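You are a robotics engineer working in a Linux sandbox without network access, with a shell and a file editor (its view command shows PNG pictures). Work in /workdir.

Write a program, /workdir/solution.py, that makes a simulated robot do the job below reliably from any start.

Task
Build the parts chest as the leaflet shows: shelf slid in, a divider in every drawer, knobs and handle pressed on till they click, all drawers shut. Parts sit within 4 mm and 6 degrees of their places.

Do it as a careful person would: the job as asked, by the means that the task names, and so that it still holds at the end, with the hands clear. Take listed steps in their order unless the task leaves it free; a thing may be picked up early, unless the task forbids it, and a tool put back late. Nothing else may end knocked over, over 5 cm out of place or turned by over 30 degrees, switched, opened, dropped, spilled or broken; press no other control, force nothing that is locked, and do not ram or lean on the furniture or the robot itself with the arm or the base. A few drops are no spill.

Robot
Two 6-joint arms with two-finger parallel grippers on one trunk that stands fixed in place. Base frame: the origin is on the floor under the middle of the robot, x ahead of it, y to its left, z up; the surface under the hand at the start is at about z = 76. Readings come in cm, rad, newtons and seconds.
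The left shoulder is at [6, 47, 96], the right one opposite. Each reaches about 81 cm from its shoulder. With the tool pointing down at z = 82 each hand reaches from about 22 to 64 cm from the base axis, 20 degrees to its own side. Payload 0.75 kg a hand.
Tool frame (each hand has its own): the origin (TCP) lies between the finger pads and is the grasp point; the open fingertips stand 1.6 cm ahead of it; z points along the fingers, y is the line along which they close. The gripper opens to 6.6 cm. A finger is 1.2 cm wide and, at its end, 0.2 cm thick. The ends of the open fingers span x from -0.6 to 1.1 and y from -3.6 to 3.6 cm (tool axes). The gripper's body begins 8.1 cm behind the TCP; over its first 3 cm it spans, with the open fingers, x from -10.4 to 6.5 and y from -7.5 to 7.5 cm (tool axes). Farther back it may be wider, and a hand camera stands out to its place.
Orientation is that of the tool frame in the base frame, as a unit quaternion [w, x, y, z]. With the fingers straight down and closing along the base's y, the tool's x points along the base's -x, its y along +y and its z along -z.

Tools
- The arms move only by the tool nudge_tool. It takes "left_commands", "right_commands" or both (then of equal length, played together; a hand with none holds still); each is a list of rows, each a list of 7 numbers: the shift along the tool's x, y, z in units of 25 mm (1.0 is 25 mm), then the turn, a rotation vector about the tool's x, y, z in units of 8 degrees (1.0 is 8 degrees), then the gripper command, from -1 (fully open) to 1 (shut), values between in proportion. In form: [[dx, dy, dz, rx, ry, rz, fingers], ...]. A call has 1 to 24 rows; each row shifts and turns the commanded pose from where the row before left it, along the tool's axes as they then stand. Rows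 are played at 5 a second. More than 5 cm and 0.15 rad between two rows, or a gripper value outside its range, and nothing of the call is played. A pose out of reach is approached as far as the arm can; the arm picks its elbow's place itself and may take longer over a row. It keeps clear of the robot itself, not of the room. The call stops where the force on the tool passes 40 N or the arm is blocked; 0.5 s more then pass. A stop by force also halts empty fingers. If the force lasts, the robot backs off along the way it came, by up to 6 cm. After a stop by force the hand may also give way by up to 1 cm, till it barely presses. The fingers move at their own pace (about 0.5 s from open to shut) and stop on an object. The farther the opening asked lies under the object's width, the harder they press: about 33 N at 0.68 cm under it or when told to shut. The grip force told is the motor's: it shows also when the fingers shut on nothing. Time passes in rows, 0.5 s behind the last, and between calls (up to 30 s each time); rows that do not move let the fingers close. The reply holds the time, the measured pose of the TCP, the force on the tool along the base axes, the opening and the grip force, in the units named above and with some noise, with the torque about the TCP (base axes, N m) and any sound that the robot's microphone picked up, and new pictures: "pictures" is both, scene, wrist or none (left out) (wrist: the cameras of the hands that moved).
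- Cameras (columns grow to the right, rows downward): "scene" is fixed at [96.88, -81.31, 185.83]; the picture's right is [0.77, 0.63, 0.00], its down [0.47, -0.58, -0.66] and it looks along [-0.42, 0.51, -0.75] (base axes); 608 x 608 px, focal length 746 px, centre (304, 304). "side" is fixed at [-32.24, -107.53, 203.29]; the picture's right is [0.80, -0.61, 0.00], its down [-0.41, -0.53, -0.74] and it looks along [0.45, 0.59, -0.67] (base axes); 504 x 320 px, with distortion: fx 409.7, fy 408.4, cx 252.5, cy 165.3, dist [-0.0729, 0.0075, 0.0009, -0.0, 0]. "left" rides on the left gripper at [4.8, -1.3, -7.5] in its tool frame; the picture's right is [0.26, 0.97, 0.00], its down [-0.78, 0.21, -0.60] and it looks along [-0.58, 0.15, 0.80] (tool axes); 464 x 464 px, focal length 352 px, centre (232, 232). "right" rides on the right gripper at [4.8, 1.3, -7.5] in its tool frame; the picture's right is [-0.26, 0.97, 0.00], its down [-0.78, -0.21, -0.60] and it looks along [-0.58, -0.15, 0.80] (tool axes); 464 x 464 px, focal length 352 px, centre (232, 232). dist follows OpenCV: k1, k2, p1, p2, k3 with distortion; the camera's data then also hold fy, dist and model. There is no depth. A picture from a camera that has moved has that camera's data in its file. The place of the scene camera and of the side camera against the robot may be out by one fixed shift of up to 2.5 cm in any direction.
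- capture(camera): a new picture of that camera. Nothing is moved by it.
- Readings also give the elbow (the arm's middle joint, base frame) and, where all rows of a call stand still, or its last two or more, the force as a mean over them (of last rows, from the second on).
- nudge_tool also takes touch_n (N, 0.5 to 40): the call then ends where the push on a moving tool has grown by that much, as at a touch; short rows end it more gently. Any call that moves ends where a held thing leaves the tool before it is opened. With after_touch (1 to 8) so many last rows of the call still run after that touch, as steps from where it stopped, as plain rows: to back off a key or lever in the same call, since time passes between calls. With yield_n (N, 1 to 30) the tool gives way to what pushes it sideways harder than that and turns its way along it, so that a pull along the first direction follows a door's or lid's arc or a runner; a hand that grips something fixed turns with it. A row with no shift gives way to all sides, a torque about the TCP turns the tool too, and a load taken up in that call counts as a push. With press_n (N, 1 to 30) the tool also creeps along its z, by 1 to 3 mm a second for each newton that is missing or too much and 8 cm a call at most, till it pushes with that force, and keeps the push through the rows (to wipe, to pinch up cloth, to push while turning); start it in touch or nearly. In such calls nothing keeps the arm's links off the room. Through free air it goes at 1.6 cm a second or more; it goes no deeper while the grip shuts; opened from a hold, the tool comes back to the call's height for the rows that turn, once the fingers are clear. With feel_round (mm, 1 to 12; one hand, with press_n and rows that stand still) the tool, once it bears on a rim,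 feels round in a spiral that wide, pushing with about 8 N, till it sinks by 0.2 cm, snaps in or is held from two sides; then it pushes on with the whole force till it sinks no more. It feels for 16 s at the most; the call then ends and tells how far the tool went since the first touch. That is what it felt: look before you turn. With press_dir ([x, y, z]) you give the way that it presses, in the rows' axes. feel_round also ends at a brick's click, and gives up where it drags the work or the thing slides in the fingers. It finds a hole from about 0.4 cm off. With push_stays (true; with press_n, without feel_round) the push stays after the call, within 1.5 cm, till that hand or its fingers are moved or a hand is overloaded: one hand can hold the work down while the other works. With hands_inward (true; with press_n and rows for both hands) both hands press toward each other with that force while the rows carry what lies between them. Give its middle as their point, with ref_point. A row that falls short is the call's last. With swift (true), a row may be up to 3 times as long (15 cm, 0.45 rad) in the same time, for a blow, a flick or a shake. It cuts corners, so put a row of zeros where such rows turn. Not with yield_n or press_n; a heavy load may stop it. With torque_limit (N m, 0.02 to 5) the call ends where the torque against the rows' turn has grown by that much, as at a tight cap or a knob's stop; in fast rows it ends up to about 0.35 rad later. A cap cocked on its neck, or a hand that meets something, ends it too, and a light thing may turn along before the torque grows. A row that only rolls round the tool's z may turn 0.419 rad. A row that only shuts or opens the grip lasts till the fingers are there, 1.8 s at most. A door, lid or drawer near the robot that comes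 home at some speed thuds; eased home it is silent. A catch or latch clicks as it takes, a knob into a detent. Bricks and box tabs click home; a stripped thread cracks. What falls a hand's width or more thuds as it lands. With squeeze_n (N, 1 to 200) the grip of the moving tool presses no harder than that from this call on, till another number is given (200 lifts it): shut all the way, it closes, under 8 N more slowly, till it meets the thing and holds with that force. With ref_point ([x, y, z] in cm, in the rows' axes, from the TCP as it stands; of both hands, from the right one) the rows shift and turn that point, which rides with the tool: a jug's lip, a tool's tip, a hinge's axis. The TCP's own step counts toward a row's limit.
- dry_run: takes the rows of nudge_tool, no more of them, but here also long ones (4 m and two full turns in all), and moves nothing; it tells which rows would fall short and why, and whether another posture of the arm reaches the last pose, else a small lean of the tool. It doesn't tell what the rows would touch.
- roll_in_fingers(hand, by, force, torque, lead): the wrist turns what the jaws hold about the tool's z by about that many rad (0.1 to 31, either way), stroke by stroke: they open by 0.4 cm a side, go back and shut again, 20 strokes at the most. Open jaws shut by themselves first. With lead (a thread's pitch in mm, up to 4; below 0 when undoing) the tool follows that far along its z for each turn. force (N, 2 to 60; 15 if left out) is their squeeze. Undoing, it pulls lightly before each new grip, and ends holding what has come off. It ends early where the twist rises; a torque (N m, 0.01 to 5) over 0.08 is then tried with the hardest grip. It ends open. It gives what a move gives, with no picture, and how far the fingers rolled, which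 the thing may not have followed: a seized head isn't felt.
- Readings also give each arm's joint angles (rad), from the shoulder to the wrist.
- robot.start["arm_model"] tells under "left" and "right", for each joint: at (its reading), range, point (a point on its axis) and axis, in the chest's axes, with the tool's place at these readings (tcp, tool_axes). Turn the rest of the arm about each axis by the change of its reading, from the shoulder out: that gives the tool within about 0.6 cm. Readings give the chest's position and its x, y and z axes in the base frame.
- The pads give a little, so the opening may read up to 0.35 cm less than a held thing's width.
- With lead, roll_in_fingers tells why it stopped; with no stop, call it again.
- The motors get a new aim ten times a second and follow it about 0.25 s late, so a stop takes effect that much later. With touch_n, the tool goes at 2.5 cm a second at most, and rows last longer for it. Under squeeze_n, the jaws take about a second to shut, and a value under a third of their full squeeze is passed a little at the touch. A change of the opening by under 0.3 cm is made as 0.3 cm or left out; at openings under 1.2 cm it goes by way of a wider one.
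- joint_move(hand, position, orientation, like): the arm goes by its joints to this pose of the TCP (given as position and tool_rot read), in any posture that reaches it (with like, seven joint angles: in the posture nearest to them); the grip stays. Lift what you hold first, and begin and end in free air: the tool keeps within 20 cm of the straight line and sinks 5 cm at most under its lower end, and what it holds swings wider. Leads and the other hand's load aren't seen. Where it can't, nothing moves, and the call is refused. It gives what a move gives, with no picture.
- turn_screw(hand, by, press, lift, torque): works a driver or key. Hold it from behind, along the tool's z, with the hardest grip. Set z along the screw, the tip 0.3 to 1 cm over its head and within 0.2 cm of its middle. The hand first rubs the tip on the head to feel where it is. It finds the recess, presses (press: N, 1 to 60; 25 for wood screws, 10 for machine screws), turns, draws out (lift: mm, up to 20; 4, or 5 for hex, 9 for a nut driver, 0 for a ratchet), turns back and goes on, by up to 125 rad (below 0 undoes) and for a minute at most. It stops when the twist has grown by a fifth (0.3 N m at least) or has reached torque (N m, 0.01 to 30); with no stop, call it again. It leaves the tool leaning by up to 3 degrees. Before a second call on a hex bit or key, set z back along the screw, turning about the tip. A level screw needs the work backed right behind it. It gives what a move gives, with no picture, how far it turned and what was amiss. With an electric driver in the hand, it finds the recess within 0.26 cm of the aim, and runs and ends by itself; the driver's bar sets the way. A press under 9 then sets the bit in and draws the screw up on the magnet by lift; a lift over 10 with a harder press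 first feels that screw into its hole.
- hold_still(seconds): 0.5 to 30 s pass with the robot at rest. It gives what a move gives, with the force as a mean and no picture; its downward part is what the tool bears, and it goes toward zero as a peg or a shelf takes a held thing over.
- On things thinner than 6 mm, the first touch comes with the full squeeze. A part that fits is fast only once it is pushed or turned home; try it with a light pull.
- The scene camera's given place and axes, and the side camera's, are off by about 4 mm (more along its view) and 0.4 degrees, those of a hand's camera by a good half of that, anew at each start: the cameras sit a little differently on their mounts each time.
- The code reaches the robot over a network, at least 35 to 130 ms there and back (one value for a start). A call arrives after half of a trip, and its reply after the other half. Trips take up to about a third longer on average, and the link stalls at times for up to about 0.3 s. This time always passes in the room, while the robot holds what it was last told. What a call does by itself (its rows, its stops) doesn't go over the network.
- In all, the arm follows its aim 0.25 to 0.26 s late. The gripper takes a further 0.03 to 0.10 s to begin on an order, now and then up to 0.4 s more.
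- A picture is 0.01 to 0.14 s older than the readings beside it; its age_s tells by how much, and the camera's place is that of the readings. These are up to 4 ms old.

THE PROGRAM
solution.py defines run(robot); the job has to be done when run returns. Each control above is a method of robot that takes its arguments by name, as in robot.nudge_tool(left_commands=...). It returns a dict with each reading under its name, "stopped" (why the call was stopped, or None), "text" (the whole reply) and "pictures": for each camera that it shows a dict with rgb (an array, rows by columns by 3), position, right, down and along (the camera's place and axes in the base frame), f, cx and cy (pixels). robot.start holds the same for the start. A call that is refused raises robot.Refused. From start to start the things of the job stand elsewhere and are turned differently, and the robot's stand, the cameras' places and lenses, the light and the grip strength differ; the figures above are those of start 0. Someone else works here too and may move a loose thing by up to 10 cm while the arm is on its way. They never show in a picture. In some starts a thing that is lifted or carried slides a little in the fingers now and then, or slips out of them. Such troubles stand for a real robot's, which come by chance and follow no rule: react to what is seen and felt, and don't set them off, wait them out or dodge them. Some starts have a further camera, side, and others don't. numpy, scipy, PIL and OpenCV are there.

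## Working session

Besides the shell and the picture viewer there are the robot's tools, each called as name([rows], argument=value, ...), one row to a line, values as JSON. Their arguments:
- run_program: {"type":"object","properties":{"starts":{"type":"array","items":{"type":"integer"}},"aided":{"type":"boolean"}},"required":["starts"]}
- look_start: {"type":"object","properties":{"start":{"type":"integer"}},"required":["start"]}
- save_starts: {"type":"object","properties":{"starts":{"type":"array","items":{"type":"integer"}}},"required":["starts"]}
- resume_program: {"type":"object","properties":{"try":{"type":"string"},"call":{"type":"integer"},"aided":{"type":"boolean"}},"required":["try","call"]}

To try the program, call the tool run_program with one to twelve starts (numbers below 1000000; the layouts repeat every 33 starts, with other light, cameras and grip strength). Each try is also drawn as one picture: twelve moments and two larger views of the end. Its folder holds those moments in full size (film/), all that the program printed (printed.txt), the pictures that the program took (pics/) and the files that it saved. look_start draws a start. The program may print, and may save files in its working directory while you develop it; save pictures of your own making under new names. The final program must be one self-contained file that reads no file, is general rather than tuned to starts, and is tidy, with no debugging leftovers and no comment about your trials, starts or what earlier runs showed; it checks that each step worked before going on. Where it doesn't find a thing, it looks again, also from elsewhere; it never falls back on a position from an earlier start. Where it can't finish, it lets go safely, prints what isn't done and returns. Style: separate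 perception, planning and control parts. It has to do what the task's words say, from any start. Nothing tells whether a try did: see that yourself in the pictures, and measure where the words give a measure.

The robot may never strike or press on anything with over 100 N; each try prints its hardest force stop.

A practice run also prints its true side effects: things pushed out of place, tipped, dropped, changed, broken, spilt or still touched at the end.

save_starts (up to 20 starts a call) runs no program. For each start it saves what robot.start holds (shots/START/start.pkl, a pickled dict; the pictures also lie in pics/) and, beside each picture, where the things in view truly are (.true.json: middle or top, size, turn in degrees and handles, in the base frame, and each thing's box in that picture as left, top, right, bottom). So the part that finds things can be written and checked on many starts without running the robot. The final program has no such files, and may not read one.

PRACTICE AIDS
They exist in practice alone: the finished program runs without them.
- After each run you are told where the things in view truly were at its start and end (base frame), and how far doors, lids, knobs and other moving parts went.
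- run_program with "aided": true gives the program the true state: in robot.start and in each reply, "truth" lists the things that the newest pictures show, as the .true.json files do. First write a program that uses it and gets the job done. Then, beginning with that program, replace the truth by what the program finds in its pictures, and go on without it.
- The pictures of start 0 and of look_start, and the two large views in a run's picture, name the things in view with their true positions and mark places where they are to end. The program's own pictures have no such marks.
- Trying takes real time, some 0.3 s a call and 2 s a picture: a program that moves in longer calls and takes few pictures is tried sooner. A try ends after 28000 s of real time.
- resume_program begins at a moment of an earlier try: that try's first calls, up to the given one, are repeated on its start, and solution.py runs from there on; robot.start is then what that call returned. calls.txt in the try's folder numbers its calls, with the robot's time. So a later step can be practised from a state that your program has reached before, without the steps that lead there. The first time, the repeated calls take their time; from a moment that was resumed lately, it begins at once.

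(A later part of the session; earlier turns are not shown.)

```bash
cd /workdir/dev; cat src/70*
```

```text
# ---------------------------------------------------------------------------
# Control: looking for things, taking them and putting them down
# ---------------------------------------------------------------------------

# TCP x, distance to the hand's own side, z; then yaw, pitch and lean toward the middle, in degrees
TOUR = [((36, 3, 101), (5, 0, 0)), ((44, 8, 101), (55, 5, 0)), ((50, 12, 98), (-70, -10, 22)),
        ((50, 12, 102), (35, 14, 0)), ((33, 18, 102), (10, -16, 0)), ((51, 22, 103), (25, 0, 0)),
        ((45, 30, 94), (120, -12, -25)), ((33, 33, 102), (10, -18, 0)), ((43, 42, 103), (15, 10, 0)),
        ((42, 60, 99), (85, -8, -12)), ((35, 54, 102), (0, -10, 6)), ((43, 40, 95), (-80, -5, 12))]
PARKED = ((30, 38, 104), (15, 0, 0))
MOST_SLIDE = 1.3


class Moved(Failure):
    """A thing is found to stand otherwise than the plan supposed."""


def stop_pose(hand, stop):
    (x, y, z), (yaw, pitch, lean) = stop
    sign = hand.arm.sign
    return pose((x, sign * y, z), tool_axes(-sign * yaw * DEG, pitch * DEG, -sign * lean * DEG))


class Worker:
    """The robot with what it knows of the bench."""

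    def __init__(self, rig):
        self.rig, self.world = rig, World()
        self.right, self.left = self.hands = rig.hands["right"], rig.hands["left"]

    @property
    def held(self):
        return [hand.held for hand in self.hands if hand.held]

    @property
    def free_hands(self):
        return [hand for hand in self.hands if not hand.held]

    @property
    def free_arms(self):
        return [hand.arm for hand in self.free_hands]

    def other(self, hand):
        return self.left if hand is self.right else self.right

    def relief(self, *without):
        return Relief(self.world, *self.held, *without)

    def go(self, hand, goal, opening=None, **options):
        """Moves a hand through free air, clear of the things and of the other hand, and opens it on the way."""
        rising, crossing, landing = plan_path(hand.arm, self.relief(), self.other(hand).body, hand.tool, goal,
                                              [hand.opening] + [opening] * bool(opening), hand.held, hand.hold)
        hand.refuge = None
        if rising:
            hand.follow(rising)
        if opening:
            hand.set_opening(opening)
        if landing:
            hand.follow(crossing)
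            hand.steer(crossing[-1][-1], 0.3, 1, turn=2 * DEG)
        reply = hand.follow(landing or crossing, **options)
        hand.refuge = goal
        return reply

    def park(self, hand):
        if distance(hand.tool, stop_pose(hand, PARKED)) > 5:
            self.go(hand, stop_pose(hand, PARKED))

    def travel(self, hand, goal, opening=None, **options):
        if not self.other(hand).held:
            self.park(self.other(hand))
        return self.go(hand, goal, opening, **options)

    def travel_and_look(self, hand, goal, opening=None):
        return self.rig.views(self.travel(hand, goal, opening, rest=1, pictures="wrist"))[0]

    def tour(self):
        """Pictures of the bench from high above it, taken by the hands that are free."""
        views = []
        for hand in self.free_hands:
            hand.set_opening(FULL_OPENING)
            hand.refuge = None
        for stops in zip(TOUR, TOUR[6:] + TOUR[:6]):
            paths = {hand: [swing(hand.arm, hand.tool, stop_pose(hand, stop))]
                     for hand, stop in zip(self.hands, stops) if not hand.held}
            views += self.rig.views(self.rig.follow(paths, rest=2, pictures="wrist"))
        keep("tour", views)
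        return views

    def peeks(self, places):
        """Pictures of some places on the bench from low down, from each hand that can get them."""
        views, sights = [], np.c_[places, np.full(len(places), TABLE_Z + KNOB_RADIUS)]
        for hand in self.free_hands:
            with contextlib.suppress(NoWay):
                parked = body_balls(self.other(hand).arm, stop_pose(self.other(hand), PARKED), FULL_OPENING)
                goal = plan_watch(hand.arm, self.relief(), Solids(self.world.placed()),
                                  [self.other(hand).body if self.other(hand).held else parked], sights, [-Z])
                views.append(self.travel_and_look(hand, goal))
        keep("peek", views)
        return views

    def survey(self):
        """Takes stock of the bench; where parts are lacking it looks again from elsewhere."""
        world, views = self.world, self.tour()
        if world.edge is None:
            gap, count = calibrate({hand.side: hand.arm for hand in self.hands}, views)
            log("calibration", gap, count)
            if gap > 0.25 or count < 100:
                raise Failure("the hands' pictures of the bench do not agree")
            for hand in self.hands:
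                hand.arm.bench_colour = bench_colour([view for view in views if view.arm is hand.arm])
        take_stock(world, views, self.held)
        places = [thing.frame[None, :2, 3] for thing in world.lost] + [world.blind[::20]] * bool(len(world.blind))
        more = [view for spot in places for view in self.peeks(spot)]
        if more:
            take_stock(world, views + more, self.held)
        for hand in self.free_hands:
            self.park(hand)

    def blockers(self, view, *without):
        """What may hide things in a picture, but for the fingers of the hand that took it."""
        return ([entry for entry in self.world.placed(*without) if entry[0] in (CASE, DRAWER, SHELF, DIVIDER, KNOB)]
                + [(hand_shape(round(hand.opening, 1)), hand.tool) for hand in self.hands if hand.arm is not view.arm])

    def measure(self, thing, view):
        """The frame of a thing on the bench as one camera sees it; what is known of its place follows."""
        frame = fit_standing(thing, view, self.blockers(view, thing))
        if frame is None:
            self.world.lose(thing)
            raise Failure(f"the {thing.shape.name} is not where it was")
        thing.frame = frame if thing.shape is SHELF else along_bench(thing.frame, frame)
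        return frame

    def measure_hold(self, hand, view):
        """Finds the thing between the fingers anew, and tells whether it shows there.

        The case only swivels, and rights itself as it is set down.
        """
        thing = hand.held
        if thing.shape is CASE:
            return True
        frame = fit_held(thing, view.tool @ hand.hold, view, self.blockers(view, thing))
        if frame is not None:
            thing.frame, hand.hold = frame, inverse(view.tool) @ frame
        return frame is not None

    def check_hold(self, hand, view):
        """A drawer that has slid to the very fingertips has to be put down and taken again."""
        seen = self.measure_hold(hand, view)
        if hand.held.shape is DRAWER and not (seen and distance(inverse(hand.hold), hand.grip.pose) < MOST_SLIDE):
            raise Failure("the drawer has slid in the fingers")

    def close_on(self, hand, thing, grip):
        hand.grip, planned = grip, thing.frame
        over = clearing_height(thing, grip)
        view = self.travel_and_look(hand, hovering(planned @ grip.approach, over + 1.7), grip.opening)
        for last in (False, True):
            seen = self.measure(thing, view)
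            change = difference(planned, seen)
            if np.linalg.norm(change[:3]) > 1.2 or np.linalg.norm(change[3:]) > 12 * DEG:
                hand.move(hand.refuge)
                hand.grip = None
                raise Moved(f"the {thing.shape.name} has moved")
            goal = seen @ grip.approach
            hand.steer(hovering(goal, over), 0.15, 3)
            view = None if last else hand.look()
        hand.steer(goal, 0.15, 3, step=1.0)
        log("at grip", dd(goal, hand.tool))
        hand.open_to(0)
        log("closed", hand.opening)
        if not hand.feels_thing():
            raise Failure(f"the fingers missed the {thing.shape.name}")
        off = difference(inverse(hand.tool) @ seen, inverse(grip.approach))
        hand.held, hand.hold = thing, nudged(inverse(grip.pose), -off * (1, 0, 1, 0, 1, 0))

    def take(self, hand, thing, grip):
        log("TAKE", thing.shape.name, hand.side, grip.tips, grip.yaw, grip.pitch, grip.lean, desc(thing.frame))
        self.close_on(hand, thing, grip)
        for shelf in thing.parts(SHELF):
            shelf.home, shelf.shaken = False, shelf.shaken or shelf.home
        before, after = (apply(frame, thing.underside)[:, 2].min() for frame in (thing.frame, hand.tool @ hand.hold))
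        hand.refuge = hand.origin = hand.arm.within_reach(shifted(hand.tool, Z * (1.9 + max(0.0, before - after))))
        hand.steer(hand.origin, 0.4, 3, step=1.0, turn=2.5 * DEG)
        self.check_hold(hand, hand.look())

    def put(self, hand, frame):
        thing = hand.held
        log("PUT", thing.shape.name, desc(frame))
        above = hand.arm.within_reach(shifted(setting_down(frame[None], hand.hold, hand.grip.opening)[0], Z * 1.6))
        self.measure_hold(hand, self.travel_and_look(hand, above))
        goal = setting_down(frame[None], hand.hold, hand.grip.opening)[0]
        hand.move(shifted(goal, Z * 0.4), 1.0)
        hand.bear([shifted(goal, -Z * (0.5 if thing.shape is CASE else 0.1))], 0.5)
        thing.frame = along_bench(frame, hand.tool @ hand.hold)
        hand.refuge = hand.arm.within_reach(hovering(hand.tool, clearing_height(thing, hand.grip) + 1.7))
        hand.release()
        self.measure(thing, hand.move_and_look(hand.refuge))

    def put_down(self, hand, worth=None):
        self.put(hand, plan_put(hand.arm, self.world, hand.held, hand.hold, hand.grip.opening, worth))

    def carry(self, thing, arm, grip, spot):
        self.take(self.rig.hands[arm.side], thing, grip)
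        self.put(self.rig.hands[arm.side], spot)
        thing.setbacks = min(thing.setbacks, 1)

    def make_room(self, thing, plan, *spared):
        """Moves a neighbour that hinders a plan for a thing."""
        others = [other for other in self.world.things if movable(other) and other not in (thing, *spared, *self.held)]
        other, worth = plan_room(self.free_arms, self.world, thing, others, plan)
        log("MAKE ROOM for", thing.shape.name, other.shape.name)
        self.shift(other, worth, thing, *spared)

    def make_room_at(self, thing, worth):
        """Moves a neighbour for whose sake nothing can be done with a thing where it stands."""
        def plan(world):
            if worth(Relief(world, thing), thing.frame[None])[0] == np.inf:
                raise NoWay(f"no room at the {thing.shape.name}")
        self.make_room(thing, plan)

    def shift(self, thing, worth, *spared):
        """Moves a thing, in as many moves as that takes, to a place where worth is low."""
        def plan(world):
            return plan_move(self.free_arms, world, thing, worth)

        for _ in range(12):
            try:
                move = plan(self.world)
            except NoWay:
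                if len(spared) > 1:
                    raise
                self.make_room(thing, plan, *spared)
                continue
            if move is None:
                return
            clearing = thing.shape is CASE and plan_clearing(self.free_arms, self.world, thing, move[2])
            if clearing:
                log("MAKE WAY", clearing[0].shape.name)
                self.shift(*clearing, thing)
                continue
            with contextlib.suppress(Moved):
                self.carry(thing, *move)
        raise Failure(f"the {thing.shape.name} does not get where it is needed")

    def best_way(self, thing, ways):
        """The hand and the grip of the best of the ways (arm, grip, cost of going on) to take a thing."""
        costs = way_costs(ways, self.relief(thing), thing.frame[None])[0]
        if costs.min() == np.inf:
            raise NoWay(f"no way to take the {thing.shape.name}")
        arm, grip, _ = ways[costs.argmin()]
        return self.rig.hands[arm.side], grip

    def fetch(self, thing, ways):
        """Takes a thing in one of the ways, after moving it if need be; returns the hand."""
        if not ways:
            raise NoWay(f"no way to fit the {thing.shape.name}")
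        for _ in range(3):
            self.shift(thing, functools.partial(readiness, ways))
            hand, grip = self.best_way(thing, ways)
            with contextlib.suppress(Moved):
                self.take(hand, thing, grip)
                return hand
        raise Failure(f"the {thing.shape.name} keeps moving")

    def press(self, hands, way, point, forces, twist=0.0):
        """Pushes harder and harder until it clicks, and tells if it did. A second hand backs the work.

        If that does not do it, a twist under the load may free a pin that binds.
        """
        clicks = self.rig.clicks

        def push(force):
            reply = self.rig.play({hand: hand.rows_to_push(sign * force * way, point) for hand, sign in zip(hands, (1, -1))})
            log("PUSH", force, hands[0].tool[:3, 3], hands[0].force, extras(reply))
            return reply["stopped"]

        for force in forces:
            if push(force) or self.rig.clicks > clicks:
                break
        else:
            if twist:
                self.rig.play({hands[0]: hands[0].rows_to_twist(twist * way, point)})
                log("PUSH twist", self.rig.clicks > clicks)
        push(0)
        return self.rig.clicks > clicks

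    def back_out(self, hand):
        """Brings a hand into free air after a failure; if it has no thing any more, that is lost."""
        if hand.grip:
            hand.arm.setbacks[hand.grip] += 1
            if hand.held and not hand.feels_thing():
                hand.held.frame = hand.tool @ hand.hold
                self.world.lose(hand.held)
            if hand.held not in self.world.things:
                hand.release()
        hand.push = np.zeros(6)
        with contextlib.suppress(Failure):
            hand.move(hand.arm.within_reach(shifted(hand.tool, 2 * Z)) if hand.refuge is None else hand.refuge)

    def regroup(self):
        """Frees the hands and looks the bench over. A divider would not stand, so it stays in the hand."""
        for hand in self.hands:
            self.back_out(hand)
        for hand in self.hands:
            if hand.held and hand.held.shape is DIVIDER:
                self.travel(hand, hand.arm.within_reach(shifted(hand.origin, 2.5 * Z)))
            elif hand.held:
                self.put_down(hand)
        for hand in self.free_hands:
            self.withdraw(hand)
        self.survey()

    def withdraw(self, hand):
        """Parks a hand, by way of a place straight above if no path is found."""
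        try:
            self.park(hand)
        except NoWay:
            hand.move(hand.arm.within_reach(shifted(hand.tool, 6 * Z)))
            self.park(hand)

    def let_go(self):
        """Puts down whatever the hands hold and takes them out of the way."""
        for hand in self.hands:
            with contextlib.suppress(Failure):
                self.back_out(hand)
                if hand.held:
                    self.put_down(hand)
            with contextlib.suppress(Failure):
                if hand.held:
                    self.rig.play({hand: hand.rows_along([straight(hand.tool, shifted(hand.tool, -12 * Z), 0.5)])}, touch_n=6)
                    hand.release()
                self.withdraw(hand)
```

```bash
cd /workdir/dev; cat src/75* src/80*
```

```text
# ---------------------------------------------------------------------------
# Control: bringing a held part into its seat by sight
# ---------------------------------------------------------------------------

DITHER = [(0, 0), (0, 0), (0, 0), (1, 0), (-1, 0), (0, 1), (0, -1)]
RIM_DEPTH = 0.1


class Docking:
    """Steers the part in a hand to its seat on a target that stands on the bench or is in the other hand.

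    way is the direction in which it goes in, and lead its foremost point. The two arms' ideas of
    the room differ a little: anchor is the target's frame as the part's own hand sees it.
    skew is how much farther along the camera's line of sight the part has been felt to be than it looks.
    """

    def __init__(self, worker, hand, target, seat, way, lead):
        self.worker, self.hand, self.part, self.target = worker, hand, hand.held, target
        self.seat, self.way, self.lead = seat, way, np.array(lead, float)
        self.anchor, self.doubt, self.skew = target.frame, 2.0, 0 * Z
        self.other = worker.other(hand)
        self.watched = self.other.held is target

    def goal(self, offset):
        """The tool's pose with the part at an offset from its seat."""
        return self.anchor @ shifted(self.seat, offset - self.skew) @ inverse(self.hand.hold)

    def offset(self):
        """How far the leading point is from its seated place, along the target's axes."""
        self.follow_target()
        here = inverse(self.anchor) @ self.hand.tool @ self.hand.hold
        return apply(here, self.lead) - apply(self.seat, self.lead) + self.skew

    def follow_target(self):
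        if self.other.held is self.target:
            frame = self.other.tool @ self.other.hold
            self.anchor, self.target.frame = frame @ inverse(self.target.frame) @ self.anchor, frame

    def post_watcher(self, offsets, sights, bearings):
        """Sends the free hand to look at some points of the target, best along one of the bearings."""
        hand, watcher, worker = self.hand, self.other, self.worker
        tools = [self.goal(offset) for offset in offsets]
        blockers = Solids(worker.world.placed(self.part) + self.part.placed(tools[0] @ hand.hold)
                          + [(hand_shape(round(hand.opening, 1)), tools[0])])
        bodies = [body_balls(hand.arm, tool, hand.opening) for tool in [hand.tool] + tools]
        with contextlib.suppress(NoWay):
            goal = plan_watch(watcher.arm, worker.relief(), blockers, bodies, apply(self.anchor, sights),
                              [self.anchor[:3, :3] @ unit(bearing) for bearing in bearings])
            log("WATCH", dd(self.anchor, goal @ watcher.arm.mount)[:3])
            worker.go(watcher, goal, FULL_OPENING)
            self.watched = True

    def sight(self, spread):
        """Measures the part and the target in the pictures of both hands; returns the pictures."""
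        hand, other, part, target = self.hand, self.other, self.part, self.target
        views = self.worker.rig.look(*[hand, other][:1 + self.watched])
        self.follow_target()
        part.frame = hand.tool @ hand.hold
        slides = held_ways(hand.tool, part.frame, 0.15, 2 * DEG)
        moves = (held_ways(other.tool, target.frame, 0.15, 2 * DEG) if other.held is target
                 else level_ways(spread, 8 * spread * DEG) + tilting_ways(0.06, 0.15 * DEG))
        apart, none = free_ways(0.15 * self.doubt, 0.35 * DEG * self.doubt), np.zeros((6, 6))
        part_ways, target_ways = np.vstack([slides, none, none]), np.vstack([none, moves, none])
        anchor_ways = np.vstack([none, moves, ways_about(apart, part.frame, self.anchor)])
        sightings = []
        for view in views:
            if view.arm is hand.arm:
                pair = [(part.look, part.frame, part_ways), (target.look, self.anchor, anchor_ways)]
            else:
                pair = [(part.look, target.frame @ inverse(self.anchor) @ part.frame,
                         np.vstack([slides, none, -apart])), (target.look, target.frame, target_ways)]
            others = self.worker.blockers(view, part, target)
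            sightings += [(shape, frame, view, others + [before[:2]], ways)
                          for (shape, frame, ways), before in zip(pair, pair[::-1])]
        mix, qualities = fit_together(sightings)
        for view, pair in zip(views, zip(qualities[::2], qualities[1::2])):
            holder = hand if view.arm is hand.arm else other
            support, count = pair[holder is other]
            if holder.held and support < 0.5 and count >= 12:
                self.worker.measure_hold(holder, view)
                raise Failure(f"the {holder.held.shape.name} has slid in the fingers")
        if not any(support > 0.55 and count >= 10 for support, count in qualities[1::2]):
            raise Failure(f"the {target.shape.name} is not seen where it was")
        part.frame = nudged(part.frame, mix @ part_ways)
        target.frame, self.anchor = nudged(target.frame, mix @ target_ways), nudged(self.anchor, mix @ anchor_ways)
        if not self.watched:
            target.frame = self.anchor
        hand.hold = inverse(hand.tool) @ part.frame
        if other.held is target:
            other.hold = inverse(other.tool) @ target.frame
        self.doubt = max(0.5, self.doubt / 2)
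        report(self, views)
        return views

    def move(self, *offsets, step=0.8):
        self.follow_target()
        self.hand.bear([self.goal(offset) for offset in offsets], step)

    def steer(self, offset):
        """Moves the part to an offset from its seat, with its leading point exactly on the line."""
        self.follow_target()
        self.hand.steer(self.goal(offset), 0.06, 6, 0.8, apply(self.hand.hold, self.lead),
                        self.anchor[:3, :3] @ self.way, 0.6 * DEG)
        log("steer", self.offset() - offset)

    def feel_depth(self, error):
        """Only one camera sees a knob, and judges its distance poorly: a pin that bears on the rim tells it better."""
        eye = apply(inverse(self.anchor) @ self.hand.tool, self.hand.arm.mount[:3, 3])
        ray = apply(self.seat, self.lead) + self.offset() - eye
        self.skew = self.skew + ray * np.clip(error, -0.15, 0.4) / (ray @ self.way)
        log("skew", self.skew)

    def attempts(self, mouth, entry, play):
        """Takes the leading point into the mouth, which lies that far before the seat, time after time.

        entry lists the points of its way in, told from the mouth. Pauses whenever the leading point is seen
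        well past the mouth and off its way by less than play.
        """
        sideways = np.array([axis for axis in np.eye(3) if axis @ self.way == 0])
        entry, door = np.array(entry, float), -mouth * self.way

        def entered():
            self.sight(0.25)
            depth, aside = (self.offset() - door) @ self.way, sideways @ (self.offset() - entry[-1])
            log("ENTERED", round(depth, 2), "of", entry[-1] @ self.way, aside)
            return depth > 0.5 * entry[-1] @ self.way and np.linalg.norm(aside) < play

        for dither in DITHER:
            line = door + 0.4 * play * (dither @ sideways)
            for gap, spread in ((0.8, 0.25), (0.35, 0.1)):
                self.sight(spread)
                self.steer(line + sideways @ entry[0] @ sideways - gap * self.way)
            self.move(*line + entry, step=0.4)
            inside = entered()
            if not inside and self.part.shape is HANDLE:
                self.hand.feel_round(self.anchor[:3, :3] @ self.way)
                inside = entered()
            if inside:
                yield
            elif self.part.shape is KNOB:
                self.feel_depth(RIM_DEPTH - (self.offset() - door) @ self.way)
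            self.hand.move(self.goal(self.offset() - self.way * ((self.offset() - door) @ self.way + 1.2)), 0.8)
        raise Failure(f"the {self.part.shape.name} does not go in")

    def enter(self, mouth, entry, play):
        next(self.attempts(mouth, entry, play))

    def press(self, forces, twist=0.0):
        hands = [self.hand] + [self.other] * (self.other.held is self.target)
        point = apply(self.hand.tool @ self.hand.hold, self.lead)
        return self.worker.press(hands, self.anchor[:3, :3] @ self.way, point, forces, twist)

    def leave(self, short, *retreat):
        """Lets go of the part, which is that much short of its seat, and draws the hand back by way of some offsets."""
        hand = self.hand
        self.worker.world.fit(self.part, self.target, self.seat, -short * self.way)
        stops = [hand.arm.within_reach(shifted(hand.tool, offset)) for offset in retreat]
        hand.refuge = stops[-1]
        hand.release()
        for stop in stops:
            hand.move(stop)
# ---------------------------------------------------------------------------
# Control: the steps of the leaflet
# ---------------------------------------------------------------------------

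HOME = 0.25
KNOB_FORCES, HANDLE_FORCES = (7, 13, 16.5, 19), (6, 13, 20, 26, 31, 36)
PATIENCE, MOST_STEPS = 7, 120


class Builder(Worker):
    """Fits the parts together."""

    def __init__(self, rig):
        super().__init__(rig)
        self.stations = Stations(self.world, self.left.arm, self.right.arm)
        self.checked = False

    def loose(self, shape, without=None):
        """The things of a shape that are not fitted anywhere and have no part of some other shape."""
        things = [thing for thing in self.world.all(shape) if not thing.parts(without)]
        if not things:
            raise Failure(f"no {shape.name} is found")
        return things

    @property
    def case(self):
        return self.loose(CASE)[0]

    def choose(self, things, worth):
        """The thing to do a step with. It counts as having failed until the step is done."""
        thing = self.stations.readiest(things, worth)
        thing.setbacks += 1
        return thing

    def gauge(self, part, target, view):
        """Measures how far a part is from being home; returns its target's frame as seen, or None."""
        frame = self.measure(target, view)
        short = fit_seated(part, target, frame, WAYS_IN[part.shape], view)
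        if short is None:
            return None
        part.home = short < HOME and part.shape is not HANDLE
        part.frame = shifted(part.seat, -WAYS_IN[part.shape] * max(short, 0.0))
        return frame

    def push_home(self, part, target):
        """Pushes a part with the shut fingertips until it is seen, or for the handle heard, to be home."""
        ways, unseen = [(arm, push) for arm in self.free_arms for push in PUSHES[part.shape]], 0
        if movable(target) and push_costs(ways, part, self.relief(target), target.frame[None]).min() == np.inf:
            self.shift(target, lambda relief, frames: push_costs(ways, part, relief, frames).min(1))
        for aside in (0, 0, 2.3, -2.3, 0):
            costs = push_costs(ways, part, self.relief(target), target.frame[None])[0]
            if costs.min() == np.inf:
                raise NoWay(f"no way to push the {part.shape.name} home")
            arm, push = ways[costs.argmin()]
            hand = self.rig.hands[arm.side]
            log("PUSH HOME", part.shape.name, hand.side, push.yaw, push.pitch, push.lean, costs.min())
            lookout = target.frame @ push_poses(part, push)[0]
            frame = self.gauge(part, target, self.travel_and_look(hand, lookout, FULL_OPENING))
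            if part.home:
                return
            if frame is None:
                arm.setbacks[push] += 1
                unseen += 1
                if unseen == 3:
                    self.world.unfit(part, target)
                    break
                continue
            frame = frame @ pose(Y * aside * (part.shape is HANDLE))
            lookout, start, end = (frame @ tool for tool in push_poses(part, push))
            hand.open_to(0)
            hand.steer(start, 0.12, 4)
            if part.shape is HANDLE:
                hand.bear([shifted(start, -0.6 * Z)], 0.5)
                part.home = self.press([hand], -Z, apply(hand.tool, FINGERTIP), HANDLE_FORCES)
            else:
                hand.bear([end], 0.5)
                log("pushed", dd(end, hand.tool))
            part.frame = part.seat
            hand.follow([straight(hand.tool, start, 2.0), straight(start, lookout, 2.0)])
            if part.home:
                return
        raise Failure(f"the {part.shape.name} does not go home")

    def slide_in(self, hand, seat, entry):
        """Sets the part in a hand into the case's front, as deep as the fingers can follow."""
        part, case = hand.held, self.case
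        docking = Docking(self, hand, case, seat, X, X * part.shape.high[0])
        mouth = mouth_depth(part.shape, seat)
        self.travel(hand, docking.goal(entry[0][2] * Z - X * (mouth + 1.6)))
        if part.shape is SHELF:
            side = self.other(hand).arm.sign
            sights = [(CASE_FRONT - back, side * 8.2, seat[2, 3] + z) for back in (0.1, 1.5) for z in (0.7, 2, 3.5)]
            docking.post_watcher([-X * mouth, -X * 2], sights, [(1, -0.5 * side, -0.5)])
        docking.enter(mouth, entry, 0.5)
        short = shortfall(seat @ inverse(hand.hold), hand.grip.opening)
        docking.move(entry[-1][2] / 2 * Z - X * short)
        docking.sight(0.25)
        log("SLID", docking.offset(), -short)
        if -docking.offset()[0] > mouth - part.shape.high[0] - 0.5:
            raise Failure(f"the {part.shape.name} sticks in the case")
        docking.leave(-docking.offset()[0], *np.array([(-0.2, 0, 1.0), (-3.0, 0, 3.0)]) @ case.frame[:3, :3].T)

    def fit_shelf(self):
        """Afterward the bench is looked over again, for what the shelf and the case have hidden."""
        shelf, case = self.loose(SHELF)[0], self.case
        case.setbacks += 1
        self.shift(case, self.stations.case_for_shelf)
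        hand = self.fetch(shelf, self.stations.shelf_ways(self.relief(case, shelf), case))
        if hand.grip.yaw:
            hand.hold = turned(hand.hold)
        self.slide_in(hand, SHELF_SEAT, SHELF_ENTRY)
        self.regroup()

    def divider_ways(self, hand):
        """The divider that the hand holds or can best take, and the ways to take it."""
        if hand.held:
            return hand.held, [(hand.arm, hand.grip, 0.0)]
        divider = self.choose(self.loose(DIVIDER), lambda relief, frames: np.full(1, np.inf))
        costs = grip_costs(hand.arm, self.relief(divider), divider.frame[None], DIVIDER_GRIPS)[0]
        if costs.min() == np.inf:
            self.make_room_at(divider, functools.partial(readiness, [(hand.arm, grip, 0.0) for grip in DIVIDER_GRIPS]))
        return divider, finite_ways(hand.arm, DIVIDER_GRIPS, costs)

    def store_drawers(self):
        """Clears the middle of the bench of the drawers that wait for their knobs."""
        for drawer in self.world.all(DRAWER):
            if drawer.fitted and not drawer.parts(KNOB) and drawer.frame[1, 3] < STORE_Y - 2:
                self.shift(drawer, self.stations.stored(self.stations.holding_ways))

    def fit_divider(self):
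        hand = self.right
        self.store_drawers()
        divider, ways = self.divider_ways(hand)
        if not ways:
            return

        def worth(relief, frames):
            return self.stations.dividing_costs(ways, relief, frames).min(1)

        drawer = self.choose(self.loose(DRAWER, DIVIDER), worth)
        self.shift(drawer, worth)
        relief = self.relief(drawer, divider)
        if not hand.held:
            self.take(hand, divider, ways[self.stations.dividing_costs(ways, relief, drawer.frame[None]).argmin()][1])
        seat = twins(DIVIDER_SEAT)[divider_costs(hand.arm, relief, drawer.frame[None], hand.grip).argmin()]
        mouth = DRAWER_TOP - GROOVE[2]
        docking = Docking(self, hand, drawer, seat, -Z, 0 * Z)
        self.travel(hand, docking.goal(Z * (mouth + 1.5)))
        sights = [(GROOVE[0] + x, y, DRAWER_TOP + 0.2) for x in (-0.5, 0.5) for y in (-2.4, 0, 2.4)]
        docking.post_watcher([Z * mouth, 0 * Z], sights, [(1, 0, -0.7), (-1, 0, -0.7)])
        evidence = [facing_evidence(drawer, docking.anchor if view.arm is hand.arm else drawer.frame, [view],
                                    self.blockers(view, drawer)) for view in docking.sight(0.3)]
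        log("FACING", np.round(evidence, 1))
        if sum(evidence) < 0:
            drawer.frame, docking.anchor, docking.seat = map(turned, (drawer.frame, docking.anchor, seat))
        docking.enter(mouth, [-1.3 * Z], 0.25)
        docking.move(-Z * 0.05, step=0.5)
        log("DOWN", docking.offset())
        docking.leave(HOME, hovering(hand.tool)[:3, 3] - hand.tool[:3, 3])
        self.gauge(divider, drawer, self.rig.views(hand.open_to(FULL_OPENING, pictures="wrist"))[0])

    def fit_knob(self):
        stations = self.stations
        for_holding, for_pressing = (functools.partial(readiness, ways) for ways in (stations.holding_ways, stations.knob_ways))
        drawer = self.choose(self.loose(DRAWER, KNOB), for_holding)
        self.shift(drawer, for_holding)
        knob = self.choose(self.loose(KNOB), for_pressing)
        self.shift(knob, for_pressing)
        self.shift(drawer, for_holding)
        presser = self.fetch(knob, stations.knob_ways)
        holder, grip = self.best_way(drawer, stations.holding_ways)
        frame, seat = plan_meeting(holder.arm, presser.arm, self.relief(drawer), self.world.edge, grip.pose, presser.grip.pose)
        log("MEET", desc(frame), dd(KNOB_SEAT, seat))
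        waiting = frame @ seat @ presser.grip.pose
        self.travel(presser, shifted(waiting, Y * (-18 - waiting[1, 3]) + Z))
        self.take(holder, drawer, grip)
        self.check_hold(holder, self.travel_and_look(holder, frame @ inverse(holder.hold)))
        docking = Docking(self, presser, drawer, seat, X, X * PIN_LENGTH)
        self.travel(presser, docking.goal(-X * 4))
        docking.sight(0.25)
        docking.steer(-X * (PIN_LENGTH + 1.5))
        for _ in docking.attempts(PIN_LENGTH, [0.6 * X], 0.3):
            if docking.press(KNOB_FORCES, 5 * DEG):
                break
            fingers = apply(inverse(presser.hold), finger_points(round(presser.opening, 1)))
            if fingers[np.abs(fingers[:, 2]) < 2.5, 0].max() > 0:
                raise Failure("the knob has slid too far back between the fingers")
        docking.seat = KNOB_SEAT
        docking.leave(0, Z - 5 * drawer.frame[:3, 0])
        self.park(presser)
        self.put_down(holder, stations.stored(stations.sliding_ways))

    def fit_drawer(self):
        case = self.case
        if not case.parts(DRAWER):
            self.shift(case, self.stations.case_for_drawers)
        for part in case.fitted:
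            if not part.home:
                return self.push_home(part, case)
        bay = next(bay for bay in BAYS if all(part.seat is not bay for part in case.fitted))
        ways = self.stations.bay_ways(self.relief(case), case, bay)
        if not ways:
            return self.make_room_at(case, lambda relief, frames: slide_costs(
                self.left.arm, relief, frames, DRAWER, [bay], SLIDING_GRIPS).min(1))
        drawer = self.choose(self.loose(DRAWER), functools.partial(readiness, ways))
        self.slide_in(self.fetch(drawer, ways), bay, UPPER_ENTRY if bay[2, 3] > CASE_LEDGE else LOWER_ENTRY)

    def fit_handle(self):
        handle, case = self.loose(HANDLE)[0], self.case
        relief = self.relief(handle)
        hand = self.fetch(handle, self.stations.handle_ways(relief, case))
        hand.hold = twins(hand.hold)[handle_costs(hand.arm, relief, case.frame[None], hand.grip).argmin()]
        docking = Docking(self, hand, case, HANDLE_SEAT, -Z, -Z * HANDLE_PIN)
        self.travel(hand, docking.goal(Z * 3))
        sights = [(x, y, SOCKET_TOP + 0.4) for x in (-0.6, 0.6) for y in (-SOCKET_Y, SOCKET_Y)]
        gripped = np.sign(inverse(hand.hold)[1, 3])
        docking.post_watcher([Z, 0 * Z], sights, [(x, gripped, -0.8) for x in (-0.8, 0.8)])
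        docking.sight(0.3)
        docking.enter(HANDLE_PIN, [-0.5 * Z], 0.3)
        clicked = docking.press(HANDLE_FORCES[:2])
        docking.leave(0 if clicked else HOME, Z - 4 * hand.tool[:3, 2])

    def check_drawers(self):
        """Has every drawer looked at once more."""
        for drawer in self.case.parts(DRAWER):
            drawer.home = False
        self.checked = True

    def undone(self):
        """The steps that are left, each with its name, in the leaflet's order."""
        holders = self.world.things + self.world.lost
        holders += [part for thing in holders for part in thing.parts(DRAWER)]
        steps = []
        for shape, step in ((SHELF, self.fit_shelf), (DIVIDER, self.fit_divider), (KNOB, self.fit_knob),
                            (DRAWER, self.fit_drawer), (HANDLE, self.fit_handle)):
            fitted = [(part, target) for target in holders for part in target.parts(shape)]
            steps += [(f"pushing a {shape.name} home", functools.partial(self.push_home, part, target))
                      for part, target in fitted if not part.home and not part.shaken]
            steps += [(f"fitting a {shape.name}", step)] * (STOCK[shape] - len(fitted))
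        return steps + [("checking that the drawers are shut", self.check_drawers)] * (not self.checked)

    def build(self):
        """Does the steps one by one. After a failure it looks the bench over and goes on from what it finds."""
        failures, recovery = 0, self.survey
        for _ in range(MOST_STEPS):
            if not self.undone() or failures >= PATIENCE:
                return
            try:
                if recovery:
                    recovery()
                name, step = self.undone()[0]
                log("=====", name)
                step()
                failures, recovery = 0, None
                self.forget_setbacks()
            except Failure as failure:
                log("FAILURE", failure, where())
                failures, recovery = failures + 1, self.regroup if self.world.edge else self.survey

    def forget_setbacks(self):
        for hand in self.hands:
            hand.arm.setbacks.clear()
        for thing in self.world.things:
            thing.setbacks = 0


def run(robot):
    builder = Builder(Rig(robot))
    builder.build()
    builder.let_go()
    left = collections.Counter(name for name, _ in builder.undone())
    print("Not done: " + ", ".join(f"{name} ({count})" for name, count in left.items()) if left else "The chest is built.")
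```

```bash
cd /workdir/dev; cat src/60* src/57* src/58*
```

```text
# ---------------------------------------------------------------------------
# Control: one hand, steered in its true pose against friction and sag
# ---------------------------------------------------------------------------

FRICTION_LAG = np.array([0.0045, 0.011, 0.0035, 0.004, 0.002, 0.004])
MOVE_COST = np.array([4.0, 10.0, 4.0, 4.0, 3.0, 2.0])
STIFFNESS = np.array([85.0, 180.0, 250.0, 45.0, 90.0, 20.0]) * 100
MAX_ROWS = 24


class Hand:
    """Keeps track of where a hand is and where its motors aim, and moves it.

    held is the thing in it, hold that thing's frame in the tool's and origin the pose at which it was lifted.
    refuge is a pose in free air to which the hand can go straight back.
    """

    def __init__(self, rig, side, start):
        self.rig, self.side = rig, side
        self.arm = Arm(side, start)
        self.read(start)
        self.aim = self.motors.copy()
        self.sag, self.push, self.lead = np.zeros((3, 6))
        self.set_opening(self.opening)
        self.held = self.hold = self.grip = self.origin = self.refuge = None

    def read(self, reply):
        self.motors = self.arm.motor_angles(reply)
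        self.opening = reply[self.side + "_opening"]
        self.force = np.array(reply[self.side + "_wrist_force"], float)

    @property
    def q(self):
        return self.motors + self.arm.offsets

    @property
    def tool(self):
        return self.arm.forward(self.q)

    @property
    def body(self):
        return body_balls(self.arm, self.tool, self.opening)

    def feels_thing(self):
        return max(0.03, self.grip.width - 0.45) < self.opening < self.grip.width + self.grip.slack + 0.25

    def joints_for(self, tools):
        q = self.arm.solve(np.array(tools))
        if np.any(self.arm.room(q) < -0.03):
            raise Failure(f"the {self.side} hand cannot reach {np.round(tools[-1][:3, 3], 1)}")
        return q

    def rows_through(self, aims):
        """Rows that take the motors' aim through these joint angles."""
        rows, last = [], self.arm.forward(self.aim)
        for aim in aims:
            goal = self.arm.forward(aim)
            whole = difference(last, goal)
            parts = int(max(np.linalg.norm(whole[:3]) / 4.9, np.linalg.norm(whole[3:]) / 0.147)) + 1
            for _ in range(parts):
                step = np.r_[last[:3, :3].T @ whole[:3] / 2.5, last[:3, :3].T @ whole[3:] / (8 * DEG)]
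                rows.append([*map(float, step / parts), self.fingers])
                last = nudged(last, whole / parts)
            self.aim = aim
        return rows

    def aims_along(self, path):
        """Motor aims for a path of true joint angles: each leads its joint by what friction holds back."""
        aims, last = [], self.q
        lead = np.clip(self.aim + self.sag - self.push - self.motors, -FRICTION_LAG, FRICTION_LAG)
        for q in path:
            moving = np.abs(q - last) > 0.0007
            lead = np.where(moving, FRICTION_LAG * np.sign(q - last), 0.6 * lead)
            aims.append(q - self.arm.offsets - self.sag + self.push + lead)
            last = np.where(moving, q, last)
        self.lead = lead
        return aims

    def learn_sag(self, share):
        """Joints that were led to their place show by their miss how far they hang."""
        led = np.abs(self.lead) >= FRICTION_LAG
        self.sag += np.where(led, share, 0.0) * (self.motors - self.aim + self.lead - self.sag)

    def rows_along(self, legs):
        """Rows along legs of true tool poses, with a pause after each."""
        aims = iter(self.aims_along(self.joints_for(np.vstack(legs))))
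        return [row for leg in legs for row in self.rows_through([next(aims) for _ in leg]) + self.still(1)]

    def follow(self, legs, **options):
        return self.rig.follow({self: legs}, **options)

    def move(self, goal, step=2.0, **options):
        return self.follow([straight(self.tool, goal, step)], **options)

    def bear(self, goals, step):
        """Moves through poses at which the hand may be held up, so that its misses tell nothing of its sag."""
        legs = [straight(start, end, step) for start, end in zip([self.tool, *goals], goals)]
        self.rig.run({self: self.rows_along(legs)})

    def still(self, count):
        return [[0.0] * 6 + [self.fingers]] * count

    def correction(self, goal, within, point, loose, turn):
        """The cheapest change of the joints that takes a point of the tool to its place; None if it is there.

        Along the direction loose the point may be farther off.
        """
        scale = np.diag([0, 0, 0, 1 / turn, 1 / turn, 1 / turn])
        scale[:3, :3] = (np.eye(3) - 0.7 * np.outer(loose, loose)) / within
        here = self.tool @ pose(point)
        miss = scale @ difference(here, goal @ pose(point))
        if np.linalg.norm(miss[:3]) < 1 and np.linalg.norm(miss[3:]) < 1:
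            return None
        slopes = scale @ self.arm.jacobian(self.q, here[:3, 3])
        return np.linalg.solve(slopes.T @ slopes + np.diag((6 * MOVE_COST) ** 2), slopes.T @ miss)

    def steer(self, goal, within, tries, step=2.0, point=FINGERTIP, loose=0 * Z, turn=1.0 * DEG):
        """Moves to a pose and corrects until a point of the tool is that near its place."""
        if distance(self.tool, goal) > 0.5:
            self.move(goal, step)
        for _ in range(tries):
            change = self.correction(goal, within, point, loose, turn)
            if change is None:
                return
            self.rig.run({self: self.rows_through(self.aims_along([self.q + change]))})
            self.learn_sag(0.5)

    def rows_to_push(self, force, point):
        """Rows that offset the motors' aim so that the tool exerts a force at a point."""
        push = self.arm.jacobian(self.q, point)[:3].T @ force / STIFFNESS
        aims = [self.aim + (push - self.push) * share for share in (1 / 3, 2 / 3, 1)]
        self.push = push
        return self.rows_through(aims)

    def rows_to_twist(self, turn, point):
        """Rows that turn the tool to and fro about a point."""
        change = np.linalg.solve(self.arm.jacobian(self.q, point), np.r_[0, 0, 0, turn])
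        return self.rows_through([self.aim + change * share for share in (0.5, 1, 0, -1, 0, 1, 0, -1, -0.5, 0)])

    def feel_round(self, way):
        """Presses lightly one way and circles until what the hand holds sinks in."""
        reply = self.rig.play({self: self.still(2)}, press_n=9, feel_round=4, press_dir=[*map(float, way @ self.tool[:3, :3])])
        log("FEEL", extras(reply))
        self.aim = self.motors.copy()

    def set_opening(self, width):
        self.fingers = float(np.clip(1 - 2 * width / FULL_OPENING, -1, 1))

    def open_to(self, width, **options):
        self.set_opening(width)
        return self.rig.play({self: self.still(1)}, **options)

    def release(self):
        opening = max(self.grip.opening, self.opening + 0.7)
        self.held = self.hold = self.grip = None
        self.open_to(opening)

    def look(self):
        return self.rig.look(self)[0]

    def move_and_look(self, goal, step=2.0):
        return self.rig.views(self.move(goal, step, rest=1, pictures="wrist"))[0]


class Rig:
    """The robot with both its hands, and the count of the clicks that it has heard."""

    def __init__(self, robot):
        self.robot, self.clicks = robot, 0
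        self.hands = {side: Hand(self, side, robot.start) for side in SIDES}

    def play(self, rows, pictures="none", **options):
        """Plays rows of one or both hands, in as many calls as that takes, until one is stopped."""
        count = max(map(len, rows.values()))
        rows = {hand: own + hand.still(count - len(own)) for hand, own in rows.items()}
        for first in range(0, count, MAX_ROWS):
            commands = {hand.side + "_commands": own[first:first + MAX_ROWS] for hand, own in rows.items()}
            last = first + MAX_ROWS >= count
            try:
                reply = self.robot.nudge_tool(**commands, pictures=pictures if last else "none", **options)
            except self.robot.Refused as refusal:
                reply = dict(self.robot.hold_still(seconds=0.5), stopped=f"refused: {refusal}")
            self.clicks += "snap" in reply["text"]
            for hand in self.hands.values():
                hand.read(reply)
            if reply["stopped"] or "out of reach" in reply["text"]:
                for hand in rows:
                    hand.aim, hand.push = hand.motors.copy(), np.zeros(6)
                reply["stopped"] = reply["stopped"] or "out of reach"
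                break
        return reply

    def run(self, rows, **options):
        """Plays rows that nothing should stop."""
        reply = self.play(rows, **options)
        if reply["stopped"]:
            raise Failure(reply["stopped"])
        return reply

    def follow(self, paths, rest=0, **options):
        """Moves one or both hands along legs of tool poses."""
        reply = self.run({hand: hand.rows_along(legs) + hand.still(rest) for hand, legs in paths.items()}, **options)
        for hand in paths:
            hand.learn_sag(0.7)
        return reply

    def views(self, reply):
        return [View(reply["pictures"][side], hand.arm, hand.motors, hand.opening)
                for side, hand in self.hands.items() if side in reply["pictures"]]

    def look(self, *hands):
        return self.views(self.run({hand: hand.still(1) for hand in hands}, pictures="wrist"))
# ---------------------------------------------------------------------------
# Planning: where the parts belong and how the hands get them there
# ---------------------------------------------------------------------------

SHELF_SEAT = pose((0.05, 0, CASE_LEDGE))
DIVIDER_SEAT = pose(GROOVE)
KNOB_SEAT = pose(HOLE)
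BAYS = [pose((0, y, z + 0.06)) for z in (CASE_FLOOR, CASE_LEDGE + SHELF_PLATE) for y in (-BAY_PITCH, 0, BAY_PITCH)]
HANDLE_SEAT = pose((0, 0, SOCKET_TOP))
MOUTH_GAP = 1.0

# The ways of a part's back into the case's mouth. Below the shelf a drawer has to duck under the ledges.
SHELF_ENTRY, UPPER_ENTRY = [(0.9, 0, 0.4)], [(0.9, 0, 0.24)]
LOWER_ENTRY = [(0.3, 0, 0.3), (0.45, 0, -0.18), (1.1, 0, -0.08)]


def twins(seat):
    """The seats of a part that is the same either way round."""
    return [seat, turned(seat)]


def shortfall(tool, opening):
    """How far a tool pose, given in the case's frame, has to be drawn back to stay before the case's front."""
    fingers, balls = apply(tool, finger_points(round(opening, 1))), apply(tool, BALLS) + BALL_RADIUS * (X - Z)
    points = np.vstack([fingers[fingers[:, 2] < CASE_TOP + 1], balls[balls[:, 2] < SOCKET_TOP]])
    return max(0.0, np.max(points[:, 0], initial=-np.inf) - CASE_FRONT + 0.4)


def mouth_depth(shape, seat):
    """How far a part slides from where its back meets the case's front to its seat."""
    return seat[0, 3] + shape.high[0] - CASE_FRONT


def slide_stations(shape, seat, grip):
    """Tool poses in the case's frame at which a part starts to slide in and at which it is let go."""
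    tool = seat @ grip.pose
    short = shortfall(tool, grip.opening)
    if seat[0, 3] - short < CASE_FRONT + 1.0:
        return []
    return [shifted(tool, -X * back) for back in (mouth_depth(shape, seat) + MOUTH_GAP, short)]


def station_costs(arm, relief, targets, stations, opening):
    """For each frame of the target, the cost of working at the most awkward of some tool poses on it."""
    if not stations:
        return np.full(len(targets), np.inf)
    costs = np.max([arm.strain(targets @ station) for station in stations], axis=0)
    reached = np.flatnonzero(costs < np.inf)
    costs[reached] += np.max([relief.crowding(targets[reached] @ station, opening) for station in stations], axis=0)
    return costs


def slide_costs(arm, relief, cases, shape, seats, grips):
    """The cost of sliding a part into the case: a row for each frame of the case and a column for each grip."""
    costs = np.stack([np.min([station_costs(arm, relief, cases, slide_stations(shape, seat, grip), grip.opening)
                              for seat in seats], axis=0) for grip in grips], 1)
    reached = np.flatnonzero(costs.min(1) < np.inf)
    waiting = shifted(seats[0], -X * (mouth_depth(shape, seats[0]) + 2 * MOUTH_GAP) + 0.7 * Z)
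    load = np.vstack([shape.underside] + [apply(KNOB_SEAT, KNOB.underside)] * (shape is DRAWER))
    costs[reached[~relief.clears(cases[reached] @ waiting, load, 0.8)]] = np.inf
    return costs


def handle_costs(arm, relief, cases, grip):
    """The cost of setting the handle on cases at these frames: a column for each way round."""
    return np.stack([station_costs(arm, relief, cases, [shifted(seat @ grip.pose, Z * z) for z in (0.3, 3)], grip.opening)
                     for seat in twins(HANDLE_SEAT)], 1)


def divider_costs(arm, relief, drawers, grip):
    """The cost of setting a divider into drawers at these frames: a column for each way round."""
    seated = [drawers @ seat @ grip.pose for seat in twins(DIVIDER_SEAT)]
    return np.stack([np.maximum(pose_costs(arm, relief, tools, grip.opening), arm.strain(shifted(tools, Z * (DRAWER_TOP + 2))))
                     + relief.crowding(hovering(tools), FULL_OPENING) / 2 for tools in seated], 1)


def plan_watch(arm, relief, blockers, bodies, sights, bearings):
    """A pose from which an open hand's camera sees most of some points, best along one of the bearings.

    blockers are the solids that may hide them, bodies the balls of the other arm that it has to keep off.
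    """
    middle = sights.mean(0)
    options = list(itertools.product(np.arange(-180, 180, 15) * DEG, (-10, 5, 20, 35), (0, -25, 25), (17, 21, 26, 32)))
    tools = np.array([pose(axes=tool_axes(yaw, pitch * DEG, lean * DEG)) for yaw, pitch, lean, _ in options])
    reach = np.array([option[3] for option in options])
    rays = (tools @ arm.mount)[:, :3, :3] @ unit([0, -0.12, 1])
    eyes = middle - rays * reach[:, None]
    tools[:, :3, 3] = eyes - tools[:, :3, :3] @ arm.mount[:3, 3]
    costs = arm.strain(tools) + reach / 4 + 6 * (1 - np.max(rays @ np.transpose(bearings), axis=1))
    costs[~relief.clears_hand(tools, FULL_OPENING, 1.6, 1.6)] = np.inf
    best = (np.inf, None)
    for index in np.argsort(costs):
        if costs[index] >= best[0]:
            break
        gap = min(gap_between(body_balls(arm, tools[index], FULL_OPENING), body) for body in bodies)
        if gap > 4:
            best = min(best, (costs[index] + 12 * blockers.hide(eyes[index], sights).mean(), index))
    if best[1] is None:
        raise NoWay(f"the {arm.side} hand finds no place to watch from")
    return tools[best[1]]


def meeting_rolls(drawer_tool, knob_tool):
    """The rolls of the knob at which the two hands pass each other, with a cost for each.

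    The tools' poses are given in the frames of the parts that they hold.
    """
    holder = body_balls(None, drawer_tool, 5.1)
    gaps = {roll: gap_between(holder, body_balls(None, KNOB_SEAT @ pose(axes=rot_x(roll * DEG)) @ knob_tool, 3.2))
            for roll in (-60, -45, -30, 30, 45, 60)}
    return [(roll, abs(roll) / 25 + max(0.0, 4.0 - gap)) for roll, gap in gaps.items() if gap > 2.0]


def plan_meeting(holder, presser, relief, edge, drawer_tool, knob_tool):
    """Where in the air two hands best press a knob on: the drawer's frame and the knob's seat."""
    level = np.array([flat_pose(x, y, yaw * DEG, TABLE_Z + height) for x in edge + np.array([4, 7, 10, 13])
                      for y in (0, 8, 16) for yaw in range(60, 121, 15) for height in (4.5, 6.5, 9, 13)])
    best = (np.inf, None, None)
    for (roll, cost), share in itertools.product(meeting_rolls(drawer_tool, knob_tool), (0, 0.5)):
        frames = level @ pose(axes=rot_x(-share * roll * DEG))
        seat = KNOB_SEAT @ pose(axes=rot_x(roll * DEG))
        totals = (cost + share + (frames[:, 2, 3] - TABLE_Z) / 3 + 3 * ramp(frames[:, 0, 3], edge + 9, edge + 4)
                  + station_costs(holder, relief, frames, [drawer_tool, shifted(drawer_tool, -3 * X)], FULL_OPENING)
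                  + station_costs(presser, relief, frames, [shifted(seat @ knob_tool, X * x) for x in (-4, 3)], 3.2))
        totals[~relief.clears(frames, DRAWER.underside, 1.2, 1.2)] = np.inf
        best = min(best, (totals.min(), frames[totals.argmin()], seat), key=lambda entry: entry[0])
    if best[0] == np.inf:
        raise NoWay("no room for the hands to meet")
    return best[1:]
# ---------------------------------------------------------------------------
# Planning: where things have to stand for each step, and which hand takes them how
# ---------------------------------------------------------------------------

STORE_Y, WATCHED_Y = 17.0, -15.0
WAYS_IN = {SHELF: X, DRAWER: X, DIVIDER: -Z, HANDLE: -Z}


def finite_ways(arm, grips, costs):
    return [(arm, grip, cost) for grip, cost in zip(grips, costs) if cost < np.inf]


def push_poses(part, push):
    """Tool poses on a part's target: to look at the part from, to start pushing at and to end at."""
    short = distance(part.frame, part.seat)
    start, end = (shifted(part.seat @ push.approach, -WAYS_IN[part.shape] * back) for back in (short + 0.6, -0.3))
    return hovering(shifted(start, -WAYS_IN[part.shape] * 1.2)), start, end


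def push_costs(ways, part, relief, targets):
    """The cost of pushing a part home: a row for each frame of its target and a column for each way (arm, push)."""
    return np.stack([station_costs(arm, relief, targets, push_poses(part, push), 1.0)
                     + push.price(arm) for arm, push in ways], 1)


class Stations:
    """The costs of the places at which the steps may be done, and the ways (arm, grip, cost of going on) to do them.

    The right arm fits the shelf, the dividers and the knobs; the left one holds the drawers and slides them in.
    """

    def __init__(self, world, left, right):
        self.world, self.left, self.right = world, left, right
        self.reaches = {}

    def hindered(self, relief, cases, margin):
        """For each frame of the case, the number of other parts from which it alone keeps the hands."""
        counts = np.zeros(len(cases))
        for thing in [thing for thing in relief.things if thing.shape in PARTS]:
            key = thing, thing.frame.tobytes()
            if key not in self.reaches:
                bare = Relief(self.world, *[other for other in self.world.things if other.shape in PARTS])
                self.reaches[key] = reaching_points((self.left, self.right), bare, thing)
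            if self.reaches[key]:
                counts += in_the_way(cases, self.reaches[key], margin)
        return counts

    def case_for_drawers(self, relief, frames):
        """Once filled the case stays, so all parts have to be within reach, and the handle has to be set on there."""
        costs = 1.5 * np.max([slide_costs(self.left, relief, frames, DRAWER, [bay], DRAWER_GRIPS[5:6])[:, 0]
                              for bay in BAYS[:3:2]], axis=0)
        good = np.flatnonzero(costs < np.inf)
        arms, cases = (self.left, self.right), frames[good]
        grips = BAR_GRIPS if any(handle.frame[2, 2] > 0.5 for handle in self.world.all(HANDLE)) else LEG_GRIPS
        costs[good] += 0.7 * np.min([handle_costs(arm, relief, cases, grip) for arm in arms for grip in grips], (0, 2))
        costs[good] += 0.3 * np.min([arm.strain(cases @ shifted(HANDLE_SEAT @ push.approach, 1.5 * X + 5.5 * Z)) + push.cost
                                     for arm in arms for push in PUSHES[HANDLE] if push.yaw == 0], axis=0)
        for handle in self.world.all(HANDLE):
            costs[good] += 12 * ramp(np.linalg.norm(cases[:, :2, 3] - handle.frame[:2, 3], axis=1), 19, 13)
        costs[good] += np.where(self.hindered(relief, cases, 0.4) > 0, np.inf, 5 * self.hindered(relief, cases, 1.3))
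        return costs

    def case_for_shelf(self, relief, frames):
        """The left hand has to be able to look into the case's front."""
        costs = 1.5 * slide_costs(self.right, relief, frames, SHELF, [SHELF_SEAT], SHELF_GRIPS[3:5]).max(1)
        costs[(frames[:, 1, 3] < WATCHED_Y) | (frames[:, 1, 0] > 0.6)] = np.inf
        good = np.flatnonzero(costs < np.inf)
        costs[good] += np.minimum(self.case_for_drawers(relief, frames[good]), MOVE_PRICE)
        costs[good] += 1.5 * MOVE_PRICE * np.sqrt(self.hindered(relief, frames[good], 1.0))
        return costs

    def shelf_ways(self, relief, case):
        costs = slide_costs(self.right, relief, case.frame[None], SHELF, twins(SHELF_SEAT), SHELF_GRIPS)[0]
        return finite_ways(self.right, SHELF_GRIPS, costs)

    def dividing_costs(self, ways, relief, drawers):
        costs = np.stack([divider_costs(arm, relief, drawers, grip).min(1) + cost for arm, grip, cost in ways], 1)
        return np.where(drawers[:, 1:2, 3] > WATCHED_Y, costs, np.inf)

    def stored(self, ways):
        return lambda relief, frames: readiness(ways, relief, frames) + 2 * MOVE_PRICE * (frames[:, 1, 3] < STORE_Y)

    @property
    def holding_ways(self):
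        """A drawer that gets its knob is held at its back, best with the camera looking at its front."""
        return [(self.left, grip, 10.0 * (grip.yaw == 0)) for grip in DRAWER_GRIPS
                if grip.tips[0] > 2 and grip.tips[2] < 2 and grip.pitch in (-20, 42)]

    @property
    def knob_ways(self):
        return [(self.right, grip, (grip.pitch - 22) / 6) for grip in KNOB_GRIPS if grip.yaw == 0 and grip.pitch >= 20]

    @property
    def sliding_ways(self):
        return [(self.left, grip, 0.0) for grip in DRAWER_GRIPS[5:7]]

    def bay_ways(self, relief, case, bay):
        costs = slide_costs(self.left, relief, case.frame[None], DRAWER, [bay], SLIDING_GRIPS)[0]
        return finite_ways(self.left, SLIDING_GRIPS, costs)

    def handle_ways(self, relief, case):
        grips = LEG_GRIPS + BAR_GRIPS
        return [way for arm in (self.left, self.right) for way in finite_ways(
            arm, grips, [handle_costs(arm, relief, case.frame[None], grip).min() for grip in grips])]

    def readiest(self, things, worth):
        """The thing that stands best for a step, or else the one that is easiest to move."""
        def rank(thing):
            moving = 2 * MOVE_PRICE + taking_cost((self.left, self.right), self.world, thing) + thing.frame[1, 3] / 20
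            return min(worth(Relief(self.world, thing), thing.frame[None])[0], moving) + 3 * thing.setbacks
        return min(things, key=rank)
```

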